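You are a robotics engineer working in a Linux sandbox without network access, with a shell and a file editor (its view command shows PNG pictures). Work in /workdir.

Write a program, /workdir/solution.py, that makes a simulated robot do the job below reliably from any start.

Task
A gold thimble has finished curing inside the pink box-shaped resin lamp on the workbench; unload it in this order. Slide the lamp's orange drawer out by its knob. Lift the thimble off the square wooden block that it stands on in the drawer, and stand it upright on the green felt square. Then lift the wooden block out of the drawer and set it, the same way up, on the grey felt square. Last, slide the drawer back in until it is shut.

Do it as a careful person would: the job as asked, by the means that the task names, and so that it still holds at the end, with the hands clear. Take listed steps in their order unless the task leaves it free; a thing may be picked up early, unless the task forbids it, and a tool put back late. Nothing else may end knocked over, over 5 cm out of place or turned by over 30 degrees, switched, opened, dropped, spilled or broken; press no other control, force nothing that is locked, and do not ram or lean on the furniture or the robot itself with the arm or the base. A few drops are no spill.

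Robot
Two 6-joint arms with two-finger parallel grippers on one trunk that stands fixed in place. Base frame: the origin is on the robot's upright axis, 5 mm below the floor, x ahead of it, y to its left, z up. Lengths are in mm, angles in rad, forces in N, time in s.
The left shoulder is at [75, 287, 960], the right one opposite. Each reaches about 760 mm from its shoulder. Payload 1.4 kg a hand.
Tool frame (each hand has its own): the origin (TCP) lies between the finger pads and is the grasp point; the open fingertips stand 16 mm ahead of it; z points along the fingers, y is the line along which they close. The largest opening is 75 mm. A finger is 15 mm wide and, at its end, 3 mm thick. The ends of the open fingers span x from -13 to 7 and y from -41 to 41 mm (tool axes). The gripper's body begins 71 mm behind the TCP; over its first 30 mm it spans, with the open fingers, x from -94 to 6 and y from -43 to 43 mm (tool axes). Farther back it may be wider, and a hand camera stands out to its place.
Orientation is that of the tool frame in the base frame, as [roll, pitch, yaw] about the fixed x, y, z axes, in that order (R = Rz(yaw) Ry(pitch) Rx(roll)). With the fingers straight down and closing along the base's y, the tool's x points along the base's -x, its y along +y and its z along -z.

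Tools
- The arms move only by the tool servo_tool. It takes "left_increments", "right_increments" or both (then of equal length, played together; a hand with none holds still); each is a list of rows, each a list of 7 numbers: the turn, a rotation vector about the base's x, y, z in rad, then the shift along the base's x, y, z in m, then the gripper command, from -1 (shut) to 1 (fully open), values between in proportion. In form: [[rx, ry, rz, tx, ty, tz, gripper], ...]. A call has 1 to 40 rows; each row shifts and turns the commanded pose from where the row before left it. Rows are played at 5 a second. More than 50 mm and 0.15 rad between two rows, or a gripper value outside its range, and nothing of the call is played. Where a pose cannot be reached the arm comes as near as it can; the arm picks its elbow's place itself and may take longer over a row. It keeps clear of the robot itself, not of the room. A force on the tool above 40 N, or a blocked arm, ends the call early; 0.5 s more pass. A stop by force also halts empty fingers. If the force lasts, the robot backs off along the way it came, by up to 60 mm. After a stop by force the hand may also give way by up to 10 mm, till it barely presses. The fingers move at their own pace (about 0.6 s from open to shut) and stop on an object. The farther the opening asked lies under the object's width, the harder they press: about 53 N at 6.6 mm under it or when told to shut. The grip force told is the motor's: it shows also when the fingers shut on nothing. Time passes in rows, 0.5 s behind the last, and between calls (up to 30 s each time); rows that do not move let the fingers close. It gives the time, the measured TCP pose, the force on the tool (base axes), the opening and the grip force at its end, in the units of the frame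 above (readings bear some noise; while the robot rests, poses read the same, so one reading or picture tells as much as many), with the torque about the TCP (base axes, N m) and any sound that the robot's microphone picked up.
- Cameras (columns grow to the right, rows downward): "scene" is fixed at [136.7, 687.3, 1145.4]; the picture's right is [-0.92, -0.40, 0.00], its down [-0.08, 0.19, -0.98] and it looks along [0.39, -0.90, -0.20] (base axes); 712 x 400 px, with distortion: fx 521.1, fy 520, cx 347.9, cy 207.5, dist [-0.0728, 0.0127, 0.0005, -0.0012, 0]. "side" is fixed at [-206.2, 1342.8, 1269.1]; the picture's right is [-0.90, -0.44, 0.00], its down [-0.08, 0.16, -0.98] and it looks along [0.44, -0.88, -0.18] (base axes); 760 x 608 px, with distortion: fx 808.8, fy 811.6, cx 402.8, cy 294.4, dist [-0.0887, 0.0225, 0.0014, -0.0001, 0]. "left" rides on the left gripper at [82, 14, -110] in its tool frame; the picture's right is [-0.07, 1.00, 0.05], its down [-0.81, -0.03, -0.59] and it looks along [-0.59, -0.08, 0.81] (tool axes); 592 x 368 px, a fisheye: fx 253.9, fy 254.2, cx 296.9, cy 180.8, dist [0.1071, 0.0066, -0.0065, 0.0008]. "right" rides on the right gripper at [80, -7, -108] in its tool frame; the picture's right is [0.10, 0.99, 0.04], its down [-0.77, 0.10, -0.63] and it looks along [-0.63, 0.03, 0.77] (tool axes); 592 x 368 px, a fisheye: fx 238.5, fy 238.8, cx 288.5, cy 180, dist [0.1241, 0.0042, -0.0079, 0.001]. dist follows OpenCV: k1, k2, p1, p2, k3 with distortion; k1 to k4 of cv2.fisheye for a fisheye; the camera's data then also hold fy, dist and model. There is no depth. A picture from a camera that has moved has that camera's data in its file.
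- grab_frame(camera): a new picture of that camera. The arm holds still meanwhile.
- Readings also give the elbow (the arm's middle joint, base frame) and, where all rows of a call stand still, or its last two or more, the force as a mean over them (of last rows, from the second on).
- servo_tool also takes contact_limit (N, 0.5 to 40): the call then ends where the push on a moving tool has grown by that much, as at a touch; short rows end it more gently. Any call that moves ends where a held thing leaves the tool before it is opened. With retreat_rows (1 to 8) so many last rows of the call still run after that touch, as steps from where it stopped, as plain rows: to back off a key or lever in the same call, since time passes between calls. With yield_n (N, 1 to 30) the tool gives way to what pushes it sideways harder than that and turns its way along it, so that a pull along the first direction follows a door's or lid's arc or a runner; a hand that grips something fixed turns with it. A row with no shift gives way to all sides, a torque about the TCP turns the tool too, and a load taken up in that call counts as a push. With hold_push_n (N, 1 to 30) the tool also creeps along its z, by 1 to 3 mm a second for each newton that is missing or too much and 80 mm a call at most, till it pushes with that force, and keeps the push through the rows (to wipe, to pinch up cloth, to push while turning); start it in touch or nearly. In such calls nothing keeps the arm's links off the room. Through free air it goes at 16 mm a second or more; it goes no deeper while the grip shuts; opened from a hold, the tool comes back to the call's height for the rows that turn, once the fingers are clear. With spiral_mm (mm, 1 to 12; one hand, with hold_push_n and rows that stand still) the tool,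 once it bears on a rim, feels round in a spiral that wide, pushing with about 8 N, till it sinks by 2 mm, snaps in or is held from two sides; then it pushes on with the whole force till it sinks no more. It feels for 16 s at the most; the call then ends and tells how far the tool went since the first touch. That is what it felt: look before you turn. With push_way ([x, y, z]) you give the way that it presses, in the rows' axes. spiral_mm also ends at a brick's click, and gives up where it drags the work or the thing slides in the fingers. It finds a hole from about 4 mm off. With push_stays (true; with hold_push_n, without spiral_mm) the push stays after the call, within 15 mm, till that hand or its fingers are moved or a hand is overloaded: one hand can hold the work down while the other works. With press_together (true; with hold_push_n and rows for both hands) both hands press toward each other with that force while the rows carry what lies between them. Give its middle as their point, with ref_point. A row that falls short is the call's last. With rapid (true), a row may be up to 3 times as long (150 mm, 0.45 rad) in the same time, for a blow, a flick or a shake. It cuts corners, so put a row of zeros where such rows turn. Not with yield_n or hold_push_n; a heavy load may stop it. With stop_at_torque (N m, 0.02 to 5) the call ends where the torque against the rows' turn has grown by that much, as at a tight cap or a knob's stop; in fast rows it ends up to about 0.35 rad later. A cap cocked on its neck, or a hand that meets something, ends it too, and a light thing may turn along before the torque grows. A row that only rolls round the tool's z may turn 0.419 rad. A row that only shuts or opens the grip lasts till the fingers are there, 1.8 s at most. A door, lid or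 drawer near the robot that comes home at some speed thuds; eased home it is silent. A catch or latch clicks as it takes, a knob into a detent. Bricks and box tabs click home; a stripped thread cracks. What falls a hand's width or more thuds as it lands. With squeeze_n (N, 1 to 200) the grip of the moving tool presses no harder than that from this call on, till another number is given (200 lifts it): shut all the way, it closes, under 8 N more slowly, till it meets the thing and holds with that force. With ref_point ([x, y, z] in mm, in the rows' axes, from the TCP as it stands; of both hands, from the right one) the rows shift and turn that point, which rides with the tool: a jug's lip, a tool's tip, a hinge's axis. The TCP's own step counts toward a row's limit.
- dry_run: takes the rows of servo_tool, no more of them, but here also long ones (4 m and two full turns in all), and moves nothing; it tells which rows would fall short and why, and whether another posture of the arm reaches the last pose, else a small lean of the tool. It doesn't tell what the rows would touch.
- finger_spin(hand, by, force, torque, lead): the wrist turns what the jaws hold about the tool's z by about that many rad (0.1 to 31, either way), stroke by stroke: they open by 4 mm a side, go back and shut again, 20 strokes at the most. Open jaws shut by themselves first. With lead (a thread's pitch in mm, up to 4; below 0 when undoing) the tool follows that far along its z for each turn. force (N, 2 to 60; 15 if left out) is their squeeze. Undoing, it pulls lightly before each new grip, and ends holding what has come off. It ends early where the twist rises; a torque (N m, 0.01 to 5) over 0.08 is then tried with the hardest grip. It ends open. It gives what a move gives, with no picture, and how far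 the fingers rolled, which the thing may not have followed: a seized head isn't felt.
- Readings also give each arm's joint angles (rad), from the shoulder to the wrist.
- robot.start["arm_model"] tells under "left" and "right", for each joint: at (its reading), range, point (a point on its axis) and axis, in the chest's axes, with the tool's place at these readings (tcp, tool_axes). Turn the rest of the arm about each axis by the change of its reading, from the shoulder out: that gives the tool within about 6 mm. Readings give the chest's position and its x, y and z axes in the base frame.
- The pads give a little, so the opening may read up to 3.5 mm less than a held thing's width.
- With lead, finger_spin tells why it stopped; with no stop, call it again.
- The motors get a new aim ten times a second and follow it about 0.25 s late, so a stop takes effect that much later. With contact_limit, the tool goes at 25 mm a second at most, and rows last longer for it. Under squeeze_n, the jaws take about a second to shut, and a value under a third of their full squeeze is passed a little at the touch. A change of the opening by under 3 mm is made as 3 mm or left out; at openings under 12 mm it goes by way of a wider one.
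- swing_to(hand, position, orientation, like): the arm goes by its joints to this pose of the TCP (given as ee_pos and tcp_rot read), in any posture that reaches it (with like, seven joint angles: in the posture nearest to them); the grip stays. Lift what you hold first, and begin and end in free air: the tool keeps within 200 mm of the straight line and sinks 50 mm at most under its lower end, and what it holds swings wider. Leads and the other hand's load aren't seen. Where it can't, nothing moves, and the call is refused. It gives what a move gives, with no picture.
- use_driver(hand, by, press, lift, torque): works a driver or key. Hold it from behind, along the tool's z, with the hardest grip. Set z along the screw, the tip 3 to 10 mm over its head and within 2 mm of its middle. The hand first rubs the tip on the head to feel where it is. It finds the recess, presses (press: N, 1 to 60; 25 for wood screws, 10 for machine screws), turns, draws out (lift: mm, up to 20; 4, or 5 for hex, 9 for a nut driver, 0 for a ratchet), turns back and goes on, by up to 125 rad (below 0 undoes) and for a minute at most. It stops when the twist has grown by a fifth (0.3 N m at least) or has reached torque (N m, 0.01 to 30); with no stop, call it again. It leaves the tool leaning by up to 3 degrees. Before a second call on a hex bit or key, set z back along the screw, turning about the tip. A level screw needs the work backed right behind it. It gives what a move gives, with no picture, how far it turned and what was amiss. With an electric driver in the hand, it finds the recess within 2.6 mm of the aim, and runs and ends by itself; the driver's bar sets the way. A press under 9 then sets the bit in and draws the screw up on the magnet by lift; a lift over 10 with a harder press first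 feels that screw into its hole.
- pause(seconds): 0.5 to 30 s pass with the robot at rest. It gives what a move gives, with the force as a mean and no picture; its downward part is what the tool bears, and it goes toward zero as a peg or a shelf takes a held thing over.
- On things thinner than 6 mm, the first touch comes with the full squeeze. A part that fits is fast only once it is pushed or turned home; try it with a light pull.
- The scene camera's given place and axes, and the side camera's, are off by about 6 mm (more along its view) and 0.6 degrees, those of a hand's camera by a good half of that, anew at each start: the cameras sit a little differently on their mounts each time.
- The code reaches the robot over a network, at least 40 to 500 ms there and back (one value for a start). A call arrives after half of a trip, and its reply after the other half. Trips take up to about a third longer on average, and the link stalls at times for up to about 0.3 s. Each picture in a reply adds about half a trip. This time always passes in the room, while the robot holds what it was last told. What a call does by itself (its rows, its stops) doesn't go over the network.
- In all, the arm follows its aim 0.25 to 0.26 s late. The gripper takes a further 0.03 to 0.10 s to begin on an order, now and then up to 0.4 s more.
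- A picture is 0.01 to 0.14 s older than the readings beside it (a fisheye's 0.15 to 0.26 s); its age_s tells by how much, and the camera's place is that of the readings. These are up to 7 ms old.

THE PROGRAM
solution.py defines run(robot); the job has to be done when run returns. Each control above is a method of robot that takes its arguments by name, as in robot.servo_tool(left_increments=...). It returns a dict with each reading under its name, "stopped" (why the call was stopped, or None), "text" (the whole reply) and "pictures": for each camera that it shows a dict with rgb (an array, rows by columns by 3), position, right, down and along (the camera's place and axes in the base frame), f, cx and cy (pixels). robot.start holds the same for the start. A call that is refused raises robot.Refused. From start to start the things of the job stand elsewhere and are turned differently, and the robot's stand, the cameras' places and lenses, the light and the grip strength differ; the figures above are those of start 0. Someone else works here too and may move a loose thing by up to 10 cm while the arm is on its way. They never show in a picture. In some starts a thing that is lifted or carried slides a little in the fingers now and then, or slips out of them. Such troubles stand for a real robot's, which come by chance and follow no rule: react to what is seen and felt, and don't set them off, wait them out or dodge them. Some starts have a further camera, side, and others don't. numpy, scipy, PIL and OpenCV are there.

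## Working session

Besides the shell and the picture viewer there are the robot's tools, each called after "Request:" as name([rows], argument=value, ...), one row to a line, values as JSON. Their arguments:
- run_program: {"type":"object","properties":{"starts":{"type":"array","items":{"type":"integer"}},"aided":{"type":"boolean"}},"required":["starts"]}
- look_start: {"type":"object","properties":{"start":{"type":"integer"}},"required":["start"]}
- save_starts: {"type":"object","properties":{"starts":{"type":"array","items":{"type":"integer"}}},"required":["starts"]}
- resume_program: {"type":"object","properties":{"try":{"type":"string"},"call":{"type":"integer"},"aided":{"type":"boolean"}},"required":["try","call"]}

Start 0 reads:
time: 0.0
left_ee_pos: [255.0, 94.4, 1027.5]
left_tcp_rot: [-3.133, -0.003, 3.14]
left_ft_force: [0.3, 0.1, -0.1]
left_wrist_torque: [-0.01, 0.01, -0.01]
left_grip_width: 74.9
left_finger_force: 0.1
left_joint angles: [0.707, 0.178, 0.0, 1.442, 1.518, 1.562, 0.703]
left_elbow: [111.0, 257.0, 1220.0]
right_ee_pos: [246.5, -115.9, 1027.2]
right_tcp_rot: [3.136, -0.002, -3.138]
right_ft_force: [0.0, 0.2, 0.1]
right_wrist_torque: [-0.01, -0.01, 0.0]
right_grip_width: 74.9
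right_finger_force: 0.0
right_joint angles: [0.672, 0.099, 0.0, 1.532, 1.506, 1.566, 0.668]
right_elbow: [96.0, -271.0, 1223.0]
chest position: [0.1, -0.1, 960.1]
chest axes: [[1.0, 0.0, 0.0], [0.0, 1.0, 0.0], [0.0, 0.0, 1.0]]
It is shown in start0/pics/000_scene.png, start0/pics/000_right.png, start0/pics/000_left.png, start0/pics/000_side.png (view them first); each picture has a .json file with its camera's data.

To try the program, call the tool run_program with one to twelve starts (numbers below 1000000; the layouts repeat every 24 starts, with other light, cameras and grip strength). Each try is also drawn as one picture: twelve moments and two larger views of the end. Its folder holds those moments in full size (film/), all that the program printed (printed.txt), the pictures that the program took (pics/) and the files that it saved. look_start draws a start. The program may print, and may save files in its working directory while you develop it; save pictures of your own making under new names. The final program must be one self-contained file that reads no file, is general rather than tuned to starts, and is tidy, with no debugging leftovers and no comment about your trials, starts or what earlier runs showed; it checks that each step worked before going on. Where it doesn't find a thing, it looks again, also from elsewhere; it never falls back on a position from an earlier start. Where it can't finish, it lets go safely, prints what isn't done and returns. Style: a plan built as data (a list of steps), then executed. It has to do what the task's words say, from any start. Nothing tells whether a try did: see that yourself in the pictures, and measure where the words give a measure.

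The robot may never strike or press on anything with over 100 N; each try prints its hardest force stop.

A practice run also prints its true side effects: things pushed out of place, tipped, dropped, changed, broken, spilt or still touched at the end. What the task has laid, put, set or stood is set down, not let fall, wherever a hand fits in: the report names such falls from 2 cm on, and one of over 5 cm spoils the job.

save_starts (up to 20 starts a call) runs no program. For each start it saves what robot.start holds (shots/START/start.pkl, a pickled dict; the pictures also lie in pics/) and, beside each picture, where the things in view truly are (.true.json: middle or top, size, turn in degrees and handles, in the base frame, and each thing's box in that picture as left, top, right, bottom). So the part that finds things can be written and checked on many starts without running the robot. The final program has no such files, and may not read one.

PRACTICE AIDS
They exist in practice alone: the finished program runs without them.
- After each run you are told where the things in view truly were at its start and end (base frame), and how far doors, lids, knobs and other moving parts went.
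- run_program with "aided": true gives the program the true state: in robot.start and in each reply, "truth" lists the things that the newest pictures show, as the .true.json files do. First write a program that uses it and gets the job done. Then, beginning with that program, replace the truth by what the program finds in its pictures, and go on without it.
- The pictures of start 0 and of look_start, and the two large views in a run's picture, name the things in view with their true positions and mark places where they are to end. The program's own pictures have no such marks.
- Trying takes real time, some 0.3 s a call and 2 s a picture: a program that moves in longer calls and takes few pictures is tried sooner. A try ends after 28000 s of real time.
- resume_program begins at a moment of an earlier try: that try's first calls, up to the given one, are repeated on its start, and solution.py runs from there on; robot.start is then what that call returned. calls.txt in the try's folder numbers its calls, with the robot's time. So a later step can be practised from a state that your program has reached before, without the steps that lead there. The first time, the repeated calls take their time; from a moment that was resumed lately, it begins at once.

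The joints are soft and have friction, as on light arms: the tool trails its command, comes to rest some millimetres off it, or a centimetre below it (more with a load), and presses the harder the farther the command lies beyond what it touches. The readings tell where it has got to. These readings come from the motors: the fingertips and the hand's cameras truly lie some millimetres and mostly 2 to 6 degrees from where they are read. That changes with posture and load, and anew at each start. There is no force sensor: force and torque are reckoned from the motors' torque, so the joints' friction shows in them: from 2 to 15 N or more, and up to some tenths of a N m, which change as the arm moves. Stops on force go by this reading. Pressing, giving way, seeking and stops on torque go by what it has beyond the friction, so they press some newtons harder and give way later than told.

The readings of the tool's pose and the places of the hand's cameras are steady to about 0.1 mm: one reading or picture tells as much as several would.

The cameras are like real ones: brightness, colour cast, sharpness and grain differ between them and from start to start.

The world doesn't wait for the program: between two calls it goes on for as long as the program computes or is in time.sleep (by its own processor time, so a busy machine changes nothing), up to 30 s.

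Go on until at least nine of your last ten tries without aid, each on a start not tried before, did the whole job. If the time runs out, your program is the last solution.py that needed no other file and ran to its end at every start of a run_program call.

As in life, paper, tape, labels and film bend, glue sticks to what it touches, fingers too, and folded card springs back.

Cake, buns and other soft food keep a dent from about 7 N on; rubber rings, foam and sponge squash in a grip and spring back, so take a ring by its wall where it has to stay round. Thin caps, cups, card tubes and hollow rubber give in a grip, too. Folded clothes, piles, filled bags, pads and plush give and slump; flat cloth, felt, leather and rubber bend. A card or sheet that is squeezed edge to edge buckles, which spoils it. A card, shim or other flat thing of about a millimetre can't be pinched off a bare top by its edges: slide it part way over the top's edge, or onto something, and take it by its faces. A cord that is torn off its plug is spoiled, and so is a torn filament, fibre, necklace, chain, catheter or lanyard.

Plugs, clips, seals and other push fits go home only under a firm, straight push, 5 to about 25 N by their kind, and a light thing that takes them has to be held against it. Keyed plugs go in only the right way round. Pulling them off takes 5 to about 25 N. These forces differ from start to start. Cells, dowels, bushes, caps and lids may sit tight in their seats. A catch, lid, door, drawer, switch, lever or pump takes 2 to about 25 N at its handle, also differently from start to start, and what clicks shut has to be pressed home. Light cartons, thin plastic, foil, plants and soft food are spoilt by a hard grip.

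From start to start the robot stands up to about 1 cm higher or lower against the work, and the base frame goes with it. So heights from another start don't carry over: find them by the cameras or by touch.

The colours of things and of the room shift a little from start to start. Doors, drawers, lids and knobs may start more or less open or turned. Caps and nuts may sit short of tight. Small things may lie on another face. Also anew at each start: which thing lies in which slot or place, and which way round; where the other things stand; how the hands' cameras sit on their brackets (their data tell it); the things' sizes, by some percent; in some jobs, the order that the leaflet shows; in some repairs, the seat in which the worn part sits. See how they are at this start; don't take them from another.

```bash
cd /workdir; ls -laR . | head -50; cat start0/pics/*.json; nproc; python3 -c "import cv2,scipy,numpy;print(cv2.__version__,scipy.__version__,numpy.__version__)"; pip list 2>/dev/null
```

```text
.:
total 16
drwxr-xr-x  4 agent agent 4096 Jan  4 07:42 .
drwxr-xr-x 22 root  root  4096 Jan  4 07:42 ..
drwxr-xr-x  2 agent agent 4096 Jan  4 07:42 pics
drwxr-xr-x  3 agent agent 4096 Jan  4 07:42 start0

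./pics:
total 8
drwxr-xr-x 2 agent agent 4096 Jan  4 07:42 .
drwxr-xr-x 4 agent agent 4096 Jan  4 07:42 ..

./start0:
total 12
drwxr-xr-x 3 agent agent 4096 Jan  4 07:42 .
drwxr-xr-x 4 agent agent 4096 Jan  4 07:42 ..
drwxr-xr-x 2 agent agent 4096 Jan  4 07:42 pics

./start0/pics:
total 1548
drwxr-xr-x 2 agent agent   4096 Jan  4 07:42 .
drwxr-xr-x 3 agent agent   4096 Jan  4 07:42 ..
-rw-r--r-- 1 agent agent    271 Jan  1  1970 000_left.json
-rw-r--r-- 1 agent agent 315937 Jan  1  1970 000_left.png
-rw-r--r-- 1 agent agent    273 Jan  1  1970 000_right.json
-rw-r--r-- 1 agent agent 316927 Jan  1  1970 000_right.png
-rw-r--r-- 1 agent agent    275 Jan  1  1970 000_scene.json
-rw-r--r-- 1 agent agent 360856 Jan  1  1970 000_scene.png
-rw-r--r-- 1 agent agent    274 Jan  1  1970 000_side.json
-rw-r--r-- 1 agent agent 552999 Jan  1  1970 000_side.png
{"position": [174.6, 110.5, 1136.2], "right": [0.0743, 0.9957, -0.0552], "down": [0.81, -0.028, 0.5858], "along": [0.5817, -0.0883, -0.8086], "f": 253.9, "cx": 296.9, "cy": 180.8, "fy": 254.2, "dist": [0.1071, 0.0066, -0.0065, 0.0008], "model": "fisheye", "age_s": 0.184}{"position": [167.0, -123.8, 1135.2], "right": [-0.1059, 0.9938, -0.0357], "down": [0.7683, 0.1045, 0.6315], "along": [0.6313, 0.0395, -0.7746], "f": 238.5, "cx": 288.5, "cy": 180.0, "fy": 238.8, "dist": [0.1241, 0.0042, -0.0079, 0.001], "model": "fisheye", "age_s": 0.182}{"position": [136.7, 687.3, 1145.4], "right": [-0.9185, -0.3954, 0.0], "down": [-0.0809, 0.188, -0.9788], "along": [0.3871, -0.8991, -0.2047], "f": 521.1, "cx": 347.9, "cy": 207.5, "fy": 520.0, "dist": [-0.0728, 0.0127, 0.0005, -0.0012, 0], "model": "radial", "age_s": 0.028}{"position": [-206.2, 1342.8, 1269.1], "right": [-0.8966, -0.4429, 0.0], "down": [-0.079, 0.16, -0.984], "along": [0.4358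, -0.8822, -0.1784], "f": 808.8, "cx": 402.8, "cy": 294.4, "fy": 811.6, "dist": [-0.0887, 0.0225, 0.0014, -0.0001, 0], "model": "radial", "age_s": 0.023}2
4.12.0 1.16.1 2.3.5
```

View /workdir/start0/pics/000_scene.png

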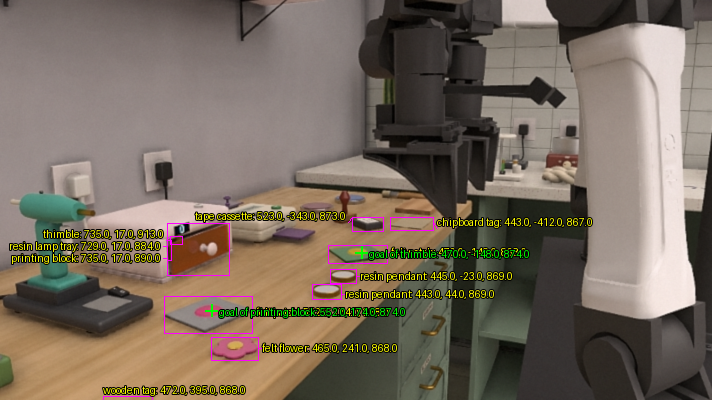

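View /workdir/start0/pics/000_right.png

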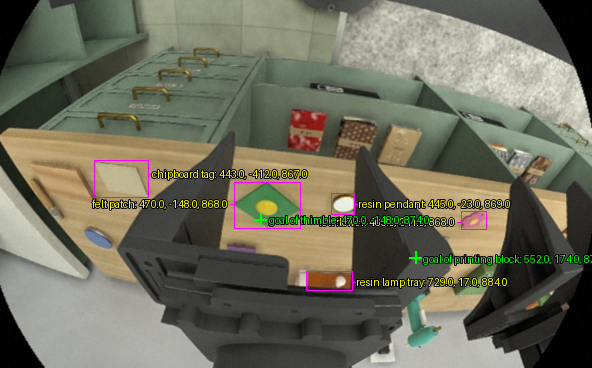

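View /workdir/start0/pics/000_left.png

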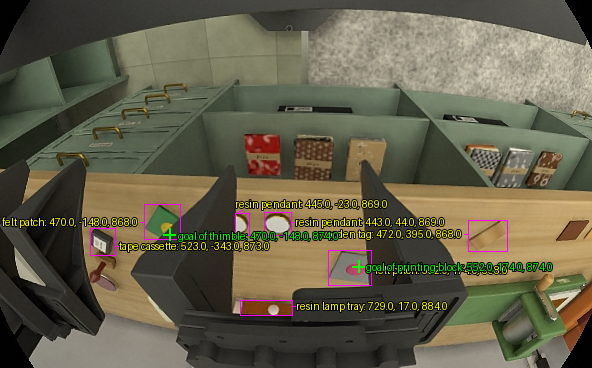

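View /workdir/start0/pics/000_side.png

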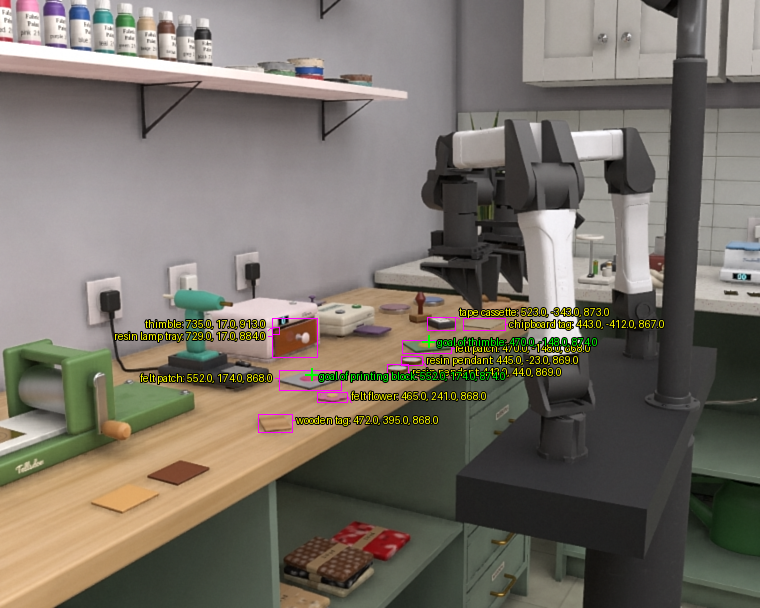

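Request:
save_starts(starts=[0,1,2,3,4,5,6,7,8,9,10,11])

```text
shots/0: start.pkl, pics/000_scene.true.json, pics/000_right.true.json, pics/000_left.true.json, pics/000_side.true.json
shots/1: start.pkl, pics/000_scene.true.json, pics/000_right.true.json, pics/000_left.true.json, pics/000_side.true.json
shots/2: start.pkl, pics/000_scene.true.json, pics/000_right.true.json, pics/000_left.true.json, pics/000_side.true.json
shots/3: start.pkl, pics/000_scene.true.json, pics/000_right.true.json, pics/000_left.true.json, pics/000_side.true.json
shots/4: start.pkl, pics/000_scene.true.json, pics/000_right.true.json, pics/000_left.true.json, pics/000_side.true.json
shots/5: start.pkl, pics/000_scene.true.json, pics/000_right.true.json, pics/000_left.true.json, pics/000_side.true.json
shots/6: start.pkl, pics/000_scene.true.json, pics/000_right.true.json, pics/000_left.true.json, pics/000_side.true.json
shots/7: start.pkl, pics/000_scene.true.json, pics/000_right.true.json, pics/000_left.true.json, pics/000_side.true.json
shots/8: start.pkl, pics/000_scene.true.json, pics/000_right.true.json, pics/000_left.true.json, pics/000_side.true.json
shots/9: start.pkl, pics/000_scene.true.json, pics/000_right.true.json, pics/000_left.true.json, pics/000_side.true.json
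shots/10: start.pkl, pics/000_scene.true.json, pics/000_right.true.json, pics/000_left.true.json, pics/000_side.true.json
shots/11: start.pkl, pics/000_scene.true.json, pics/000_right.true.json, pics/000_left.true.json, pics/000_side.true.json
```

```bash
cd /workdir; ls shots/0 shots/0/pics; for f in shots/0/pics/*.true.json; do echo $f; cat $f; echo; done; python3 -c "
import pickle
d=pickle.load(open('shots/0/start.pkl','rb'))
for k,v in d.items():
    if k=='pictures':
        for c,p in v.items(): print(c,{a:(b if a!='rgb' else b.shape) for a,b in p.items()})
    else: print(k,v)
"
```

```text
shots/0:
pics
start.pkl

shots/0/pics:
000_left.json
000_left.png
000_left.true.json
000_right.json
000_right.png
000_right.true.json
000_scene.json
000_scene.png
000_scene.true.json
000_side.json
000_side.png
000_side.true.json
shots/0/pics/000_left.true.json
{"time_s": 0.0, "things": [{"name": "resin lamp tray", "centre": [729.0, 17.0, 884.0], "handles": [[659.0, 19.0, 900.0]], "moves": "slides", "axis": [-1.0, 0.03, 0.0], "now": 0.0, "shut_open": [0.0, 105.0], "box": [240, 300, 292, 315]}, {"name": "thimble", "centre": [735.0, 17.0, 913.0], "size": [21.0, 20.0, 21.0], "yaw": -92.0, "tilt": 0, "foot_top_z": [902.0, 924.0]}, {"name": "felt patch", "centre": [470.0, -148.0, 868.0], "size": [80.0, 80.0, 6.0], "yaw": 136.0, "tilt": 0, "foot_top_z": [865.0, 871.0], "box": [144, 204, 180, 239]}, {"name": "printing block", "centre": [735.0, 17.0, 890.0], "size": [50.0, 50.0, 24.0], "yaw": -92.0, "tilt": 0, "foot_top_z": [878.0, 902.0]}, {"name": "felt patch", "centre": [552.0, 174.0, 868.0], "size": [80.0, 80.0, 6.0], "yaw": -103.0, "tilt": 0, "foot_top_z": [865.0, 871.0], "box": [328, 250, 371, 285]}, {"name": "resin pendant", "centre": [443.0, 44.0, 869.0], "size": [40.0, 40.0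, 7.0], "yaw": -127.0, "tilt": 0, "foot_top_z": [865.0, 872.0], "box": [264, 212, 291, 235]}, {"name": "resin pendant", "centre": [445.0, -23.0, 869.0], "size": [40.0, 40.0, 7.0], "yaw": -45.0, "tilt": 0, "foot_top_z": [865.0, 872.0], "box": [235, 213, 249, 235]}, {"name": "felt flower", "centre": [465.0, 241.0, 868.0], "size": [50.0, 48.0, 5.0], "yaw": -93.0, "tilt": 0, "foot_top_z": [865.0, 870.0]}, {"name": "tape cassette", "centre": [523.0, -343.0, 873.0], "size": [56.0, 46.0, 16.0], "yaw": -36.0, "tilt": 0, "foot_top_z": [865.0, 881.0], "box": [90, 228, 115, 255]}, {"name": "chipboard tag", "centre": [443.0, -412.0, 867.0], "size": [90.0, 70.0, 3.0], "yaw": -92.0, "tilt": 0, "foot_top_z": [865.0, 868.0]}, {"name": "wooden tag", "centre": [472.0, 395.0, 868.0], "size": [40.0, 60.0, 5.0], "yaw": -134.0, "tilt": 0, "foot_top_z": [865.0, 870.0], "box": [468, 220, 507, 251]}]}
shots/0/pics/000_right.true.json
{"time_s": 0.0, "things": [{"name": "resin lamp tray", "centre": [729.0, 17.0, 884.0], "handles": [[659.0, 19.0, 900.0]], "moves": "slides", "axis": [-1.0, 0.03, 0.0], "now": 0.0, "shut_open": [0.0, 105.0], "box": [306, 271, 352, 290]}, {"name": "thimble", "centre": [735.0, 17.0, 913.0], "size": [21.0, 20.0, 21.0], "yaw": -92.0, "tilt": 0, "foot_top_z": [902.0, 924.0]}, {"name": "felt patch", "centre": [470.0, -148.0, 868.0], "size": [80.0, 80.0, 6.0], "yaw": 136.0, "tilt": 0, "foot_top_z": [865.0, 871.0], "box": [234, 182, 300, 228]}, {"name": "printing block", "centre": [735.0, 17.0, 890.0], "size": [50.0, 50.0, 24.0], "yaw": -92.0, "tilt": 0, "foot_top_z": [878.0, 902.0]}, {"name": "felt patch", "centre": [552.0, 174.0, 868.0], "size": [80.0, 80.0, 6.0], "yaw": -103.0, "tilt": 0, "foot_top_z": [865.0, 871.0]}, {"name": "resin pendant", "centre": [443.0, 44.0, 869.0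], "size": [40.0, 40.0, 7.0], "yaw": -127.0, "tilt": 0, "foot_top_z": [865.0, 872.0]}, {"name": "resin pendant", "centre": [445.0, -23.0, 869.0], "size": [40.0, 40.0, 7.0], "yaw": -45.0, "tilt": 0, "foot_top_z": [865.0, 872.0], "box": [331, 193, 354, 214]}, {"name": "felt flower", "centre": [465.0, 241.0, 868.0], "size": [50.0, 48.0, 5.0], "yaw": -93.0, "tilt": 0, "foot_top_z": [865.0, 870.0], "box": [461, 211, 486, 229]}, {"name": "tape cassette", "centre": [523.0, -343.0, 873.0], "size": [56.0, 46.0, 16.0], "yaw": -36.0, "tilt": 0, "foot_top_z": [865.0, 881.0]}, {"name": "chipboard tag", "centre": [443.0, -412.0, 867.0], "size": [90.0, 70.0, 3.0], "yaw": -92.0, "tilt": 0, "foot_top_z": [865.0, 868.0], "box": [94, 160, 148, 197]}, {"name": "wooden tag", "centre": [472.0, 395.0, 868.0], "size": [40.0, 60.0, 5.0], "yaw": -134.0, "tilt": 0, "foot_top_z": [865.0, 870.0]}]}
shots/0/pics/000_scene.true.json
{"time_s": 0.0, "things": [{"name": "resin lamp tray", "centre": [729.0, 17.0, 884.0], "handles": [[659.0, 19.0, 900.0]], "moves": "slides", "axis": [-1.0, 0.03, 0.0], "now": 0.0, "shut_open": [0.0, 105.0], "box": [167, 223, 229, 275]}, {"name": "thimble", "centre": [735.0, 17.0, 913.0], "size": [21.0, 20.0, 21.0], "yaw": -92.0, "tilt": 0, "foot_top_z": [902.0, 924.0], "box": [170, 236, 182, 244]}, {"name": "felt patch", "centre": [470.0, -148.0, 868.0], "size": [80.0, 80.0, 6.0], "yaw": 136.0, "tilt": 0, "foot_top_z": [865.0, 871.0], "box": [328, 245, 387, 263]}, {"name": "printing block", "centre": [735.0, 17.0, 890.0], "size": [50.0, 50.0, 24.0], "yaw": -92.0, "tilt": 0, "foot_top_z": [878.0, 902.0], "box": [167, 240, 171, 260]}, {"name": "felt patch", "centre": [552.0, 174.0, 868.0], "size": [80.0, 80.0, 6.0], "yaw": -103.0, "tilt": 0, "foot_top_z": [865.0, 871.0], "box":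 [164, 296, 252, 333]}, {"name": "resin pendant", "centre": [443.0, 44.0, 869.0], "size": [40.0, 40.0, 7.0], "yaw": -127.0, "tilt": 0, "foot_top_z": [865.0, 872.0], "box": [312, 284, 341, 299]}, {"name": "resin pendant", "centre": [445.0, -23.0, 869.0], "size": [40.0, 40.0, 7.0], "yaw": -45.0, "tilt": 0, "foot_top_z": [865.0, 872.0], "box": [330, 269, 356, 283]}, {"name": "felt flower", "centre": [465.0, 241.0, 868.0], "size": [50.0, 48.0, 5.0], "yaw": -93.0, "tilt": 0, "foot_top_z": [865.0, 870.0], "box": [211, 337, 258, 360]}, {"name": "tape cassette", "centre": [523.0, -343.0, 873.0], "size": [56.0, 46.0, 16.0], "yaw": -36.0, "tilt": 0, "foot_top_z": [865.0, 881.0], "box": [352, 217, 383, 231]}, {"name": "chipboard tag", "centre": [443.0, -412.0, 867.0], "size": [90.0, 70.0, 3.0], "yaw": -92.0, "tilt": 0, "foot_top_z": [865.0, 868.0], "box": [390, 217, 433, 230]}, {"name": "wooden tag", "centre": [472.0, 395.0, 868.0], "size": [40.0, 60.0, 5.0], "yaw": -134.0, "tilt": 0, "foot_top_z": [865.0, 870.0], "box": [103, 396, 152, 423]}]}
shots/0/pics/000_side.true.json
{"time_s": 0.0, "things": [{"name": "resin lamp tray", "centre": [729.0, 17.0, 884.0], "handles": [[659.0, 19.0, 900.0]], "moves": "slides", "axis": [-1.0, 0.03, 0.0], "now": 0.0, "shut_open": [0.0, 105.0], "box": [272, 318, 317, 357]}, {"name": "thimble", "centre": [735.0, 17.0, 913.0], "size": [21.0, 20.0, 21.0], "yaw": -92.0, "tilt": 0, "foot_top_z": [902.0, 924.0], "box": [272, 327, 279, 334]}, {"name": "felt patch", "centre": [470.0, -148.0, 868.0], "size": [80.0, 80.0, 6.0], "yaw": 136.0, "tilt": 0, "foot_top_z": [865.0, 871.0], "box": [402, 340, 451, 353]}, {"name": "printing block", "centre": [735.0, 17.0, 890.0], "size": [50.0, 50.0, 24.0], "yaw": -92.0, "tilt": 0, "foot_top_z": [878.0, 902.0]}, {"name":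 "felt patch", "centre": [552.0, 174.0, 868.0], "size": [80.0, 80.0, 6.0], "yaw": -103.0, "tilt": 0, "foot_top_z": [865.0, 871.0], "box": [279, 370, 341, 390]}, {"name": "resin pendant", "centre": [443.0, 44.0, 869.0], "size": [40.0, 40.0, 7.0], "yaw": -127.0, "tilt": 0, "foot_top_z": [865.0, 872.0], "box": [387, 364, 408, 374]}, {"name": "resin pendant", "centre": [445.0, -23.0, 869.0], "size": [40.0, 40.0, 7.0], "yaw": -45.0, "tilt": 0, "foot_top_z": [865.0, 872.0], "box": [401, 356, 422, 365]}, {"name": "felt flower", "centre": [465.0, 241.0, 868.0], "size": [50.0, 48.0, 5.0], "yaw": -93.0, "tilt": 0, "foot_top_z": [865.0, 870.0], "box": [317, 392, 347, 402]}, {"name": "tape cassette", "centre": [523.0, -343.0, 873.0], "size": [56.0, 46.0, 16.0], "yaw": -36.0, "tilt": 0, "foot_top_z": [865.0, 881.0], "box": [427, 317, 455, 330]}, {"name": "chipboard tag", "centre": [443.0, -412.0, 867.0], "size": [90.0, 70.0, 3.0], "yaw": -92.0, "tilt": 0, "foot_top_z": [865.0, 868.0], "box": [463, 318, 505, 330]}, {"name": "wooden tag", "centre": [472.0, 395.0, 868.0], "size": [40.0, 60.0, 5.0], "yaw": -134.0, "tilt": 0, "foot_top_z": [865.0, 870.0], "box": [258, 414, 292, 432]}]}
stopped None
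text time: 0.0
left_ee_pos: [255.0, 94.4, 1027.5]
left_tcp_rot: [-3.133, -0.003, 3.14]
left_ft_force: [0.3, 0.1, -0.1]
left_wrist_torque: [-0.01, 0.01, -0.01]
left_grip_width: 74.9
left_finger_force: 0.1
left_joint angles: [0.707, 0.178, 0.0, 1.442, 1.518, 1.562, 0.703]
left_elbow: [111.0, 257.0, 1220.0]
right_ee_pos: [246.5, -115.9, 1027.2]
right_tcp_rot: [3.136, -0.002, -3.138]
right_ft_force: [0.0, 0.2, 0.1]
right_wrist_torque: [-0.01, -0.01, 0.0]
right_grip_width: 74.9
right_finger_force: 0.0
right_joint angles: [0.672, 0.099, 0.0, 1.532, 1.506, 1.566, 0.668]
right_elbow: [96.0, -271.0, 1223.0]
chest position: [0.1, -0.1, 960.1]
chest axes: [[1.0, 0.0, 0.0], [0.0, 1.0, 0.0], [0.0, 0.0, 1.0]]
time 0.0
left_ee_pos [255.0, 94.4, 1027.5]
left_tcp_rot [-3.133, -0.003, 3.14]
left_ft_force [0.3, 0.1, -0.1]
left_wrist_torque [-0.01, 0.01, -0.01]
left_grip_width 74.9
left_finger_force 0.1
left_joint angles [0.707, 0.178, 0.0, 1.442, 1.518, 1.562, 0.703]
left_elbow [111.0, 257.0, 1220.0]
right_ee_pos [246.5, -115.9, 1027.2]
right_tcp_rot [3.136, -0.002, -3.138]
right_ft_force [0.0, 0.2, 0.1]
right_wrist_torque [-0.01, -0.01, 0.0]
right_grip_width 74.9
right_finger_force 0.0
right_joint angles [0.672, 0.099, 0.0, 1.532, 1.506, 1.566, 0.668]
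right_elbow [96.0, -271.0, 1223.0]
chest position [0.1, -0.1, 960.1]
chest axes [[1.0, 0.0, 0.0], [0.0, 1.0, 0.0], [0.0, 0.0, 1.0]]
scene {'position': array([ 136.7,  687.3, 1145.4]), 'right': array([-0.9185, -0.3954,  0.    ]), 'down': array([-0.0809,  0.188 , -0.9788]), 'along': array([ 0.3871, -0.8991, -0.2047]), 'f': 521.1, 'cx': 347.9, 'cy': 207.5, 'fy': 520.0, 'dist': array([-0.0728,  0.0127,  0.0005, -0.0012,  0.    ]), 'model': 'radial', 'age_s': 0.028, 'rgb': (400, 712, 3)}
right {'position': array([ 167. , -123.8, 1135.2]), 'right': array([-0.1059,  0.9938, -0.0357]), 'down': array([0.7683, 0.1045, 0.6315]), 'along': array([ 0.6313,  0.0395, -0.7746]), 'f': 238.5, 'cx': 288.5, 'cy': 180.0, 'fy': 238.8, 'dist': array([ 0.1241,  0.0042, -0.0079,  0.001 ]), 'model': 'fisheye', 'age_s': 0.182, 'rgb': (368, 592, 3)}
left {'position': array([ 174.6,  110.5, 1136.2]), 'right': array([ 0.0743,  0.9957, -0.0552]), 'down': array([ 0.81  , -0.028 ,  0.5858]), 'along': array([ 0.5817, -0.0883, -0.8086]), 'f': 253.9, 'cx': 296.9, 'cy': 180.8, 'fy': 254.2, 'dist': array([ 0.1071,  0.0066, -0.0065,  0.0008]), 'model': 'fisheye', 'age_s': 0.184, 'rgb': (368, 592, 3)}
side {'position': array([-206.2, 1342.8, 1269.1]), 'right': array([-0.8966, -0.4429,  0.    ]), 'down': array([-0.079,  0.16 , -0.984]), 'along': array([ 0.4358, -0.8822, -0.1784]), 'f': 808.8, 'cx': 402.8, 'cy': 294.4, 'fy': 811.6, 'dist': array([-0.0887,  0.0225,  0.0014, -0.0001,  0.    ]), 'model': 'radial', 'age_s': 0.023, 'rgb': (608, 760, 3)}
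arm_model {'left': {'at': [0.70633, 0.17837, 0.0, 1.44164, 1.51861, 1.56224, 0.70389], 'range': [[-2.58309, 3.01942], [-1.53589, 2.05949], [0.0, 0.0], [0.03491, 3.05433], [-1.53589, 1.53589], [0.03491, 3.10669], [-2.05949, 2.05949]], 'point': [[60.0, 300.0, -40.9], [75.2, 287.0, 0.0], [75.2, 287.0, 0.0], [110.8, 256.6, 259.8], [299.3, 95.9, 307.7], [329.5, 70.1, 233.8], [299.3, 95.4, 198.4]], 'axis': [[0.0, 0.0, -1.0], [0.649, 0.7608, 0.0], [0.0, 0.0, 0.0], [0.649, 0.7608, 0.0], [0.649, 0.7608, 0.0], [0.7608, -0.649, 0.003], [0.0033, 0.0085, 1.0]], 'slides': [False, False, False, False, False, False, False], 'tcp': [254.9, 94.4, 67.5], 'tool_axes': [[-1.0, 0.0025, 0.0033], [0.0025, 1.0, -0.0085], [-0.0033, -0.0085, -1.0]]}, 'right': {'at': [0.67125, 0.10001, 0.0, 1.53292, 1.50657, 1.56521, 0.66846], 'range': [[-2.58309, 3.01942], [-1.53589, 2.05949], [0.0, 0.0], [0.03491, 3.05433], [-1.53589, 1.53589], [0.03491, 3.10669], [-2.05949, 2.05949]], 'point': [[60.0, -300.0, -40.9], [75.6, -287.5, 0.0], [75.6, -287.5, 0.0], [96.3, -271.1, 262.7], [290.7, -116.7, 307.4], [321.7, -92.1, 233.4], [290.7, -116.4, 198.1]], 'axis': [[0.0, 0.0, 1.0], [-0.622, 0.783, 0.0], [0.0, 0.0, 0.0], [-0.622, 0.783, 0.0], [-0.622, 0.783, 0.0], [-0.783, -0.622, -0.0021], [-0.0018, 0.0057, -1.0]], 'slides': [False, False, False, False, False, False, False], 'tcp': [246.5, -115.8, 67.1], 'tool_axes': [[-1.0, -0.0029, 0.0017], [-0.0029, 1.0, 0.0057], [-0.0018, 0.0057, -1.0]]}}
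```

```bash
cd /workdir; cat > summ.py <<'E'
import json,glob,sys,pickle
for s in sys.argv[1:]:
    th={}
    for f in glob.glob(f'shots/{s}/pics/*.true.json'):
        for t in json.load(open(f))['things']:
            th[(t['name'],tuple(t['centre']))]=t
    d=pickle.load(open(f'shots/{s}/start.pkl','rb'))
    print('==',s,list(d['pictures']),d['left_ee_pos'],d['right_ee_pos'],d['pictures']['scene']['position'],d['pictures']['scene']['along'],d['chest position'])
    for (n,c),t in sorted(th.items()):
        if n=='resin lamp tray': print('   ',n,c,t['handles'],t['axis'],t['now'],t['shut_open'])
        else: print('   ',n,c,t['size'],t['yaw'],t['foot_top_z'])
E
python3 summ.py 0 1 2 3 4 5 6 7 8 9 10 11
python3 -c "
from PIL import Image
W=Image.new('RGB',(712*3,400*4))
for s in range(12):
    im=Image.open(f'shots/{s}/pics/000_scene.png'); print(im.size)
    W.paste(im,((s%3)*712,(s//3)*400))
W.save('m.png')"
```

```text
== 0 ['scene', 'right', 'left', 'side'] [255.0, 94.4, 1027.5] [246.5, -115.9, 1027.2] [ 136.7  687.3 1145.4] [ 0.3871 -0.8991 -0.2047] [0.1, -0.1, 960.1]
    chipboard tag (443.0, -412.0, 867.0) [90.0, 70.0, 3.0] -92.0 [865.0, 868.0]
    felt flower (465.0, 241.0, 868.0) [50.0, 48.0, 5.0] -93.0 [865.0, 870.0]
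    felt patch (470.0, -148.0, 868.0) [80.0, 80.0, 6.0] 136.0 [865.0, 871.0]
    felt patch (552.0, 174.0, 868.0) [80.0, 80.0, 6.0] -103.0 [865.0, 871.0]
    printing block (735.0, 17.0, 890.0) [50.0, 50.0, 24.0] -92.0 [878.0, 902.0]
    resin lamp tray (729.0, 17.0, 884.0) [[659.0, 19.0, 900.0]] [-1.0, 0.03, 0.0] 0.0 [0.0, 105.0]
    resin pendant (443.0, 44.0, 869.0) [40.0, 40.0, 7.0] -127.0 [865.0, 872.0]
    resin pendant (445.0, -23.0, 869.0) [40.0, 40.0, 7.0] -45.0 [865.0, 872.0]
    tape cassette (523.0, -343.0, 873.0) [56.0, 46.0, 16.0] -36.0 [865.0, 881.0]
    thimble (735.0, 17.0, 913.0) [21.0, 20.0, 21.0] -92.0 [902.0, 924.0]
    wooden tag (472.0, 395.0, 868.0) [40.0, 60.0, 5.0] -134.0 [865.0, 870.0]
== 1 ['scene', 'right', 'left', 'side'] [265.7, 455.9, 1019.9] [296.9, -149.5, 1021.0] [ 685.9 -126.1 1793.3] [-0.352   0.105  -0.9301] [-0.1, -0.0, 960.0]
    chipboard tag (422.0, -433.0, 861.0) [90.0, 70.0, 3.0] -96.0 [859.0, 862.0]
(712, 400)
(712, 400)
(712, 400)
(712, 400)
(712, 400)
(712, 400)
(712, 400)
(712, 400)
(712, 400)
(712, 400)
(712, 400)
(712, 400)Traceback (most recent call last):
  File "/workdir/summ.py", line 11, in <module>
    else: print('   ',n,c,t['size'],t['yaw'],t['foot_top_z'])
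                          ~^^^^^^^^
KeyError: 'size'
```

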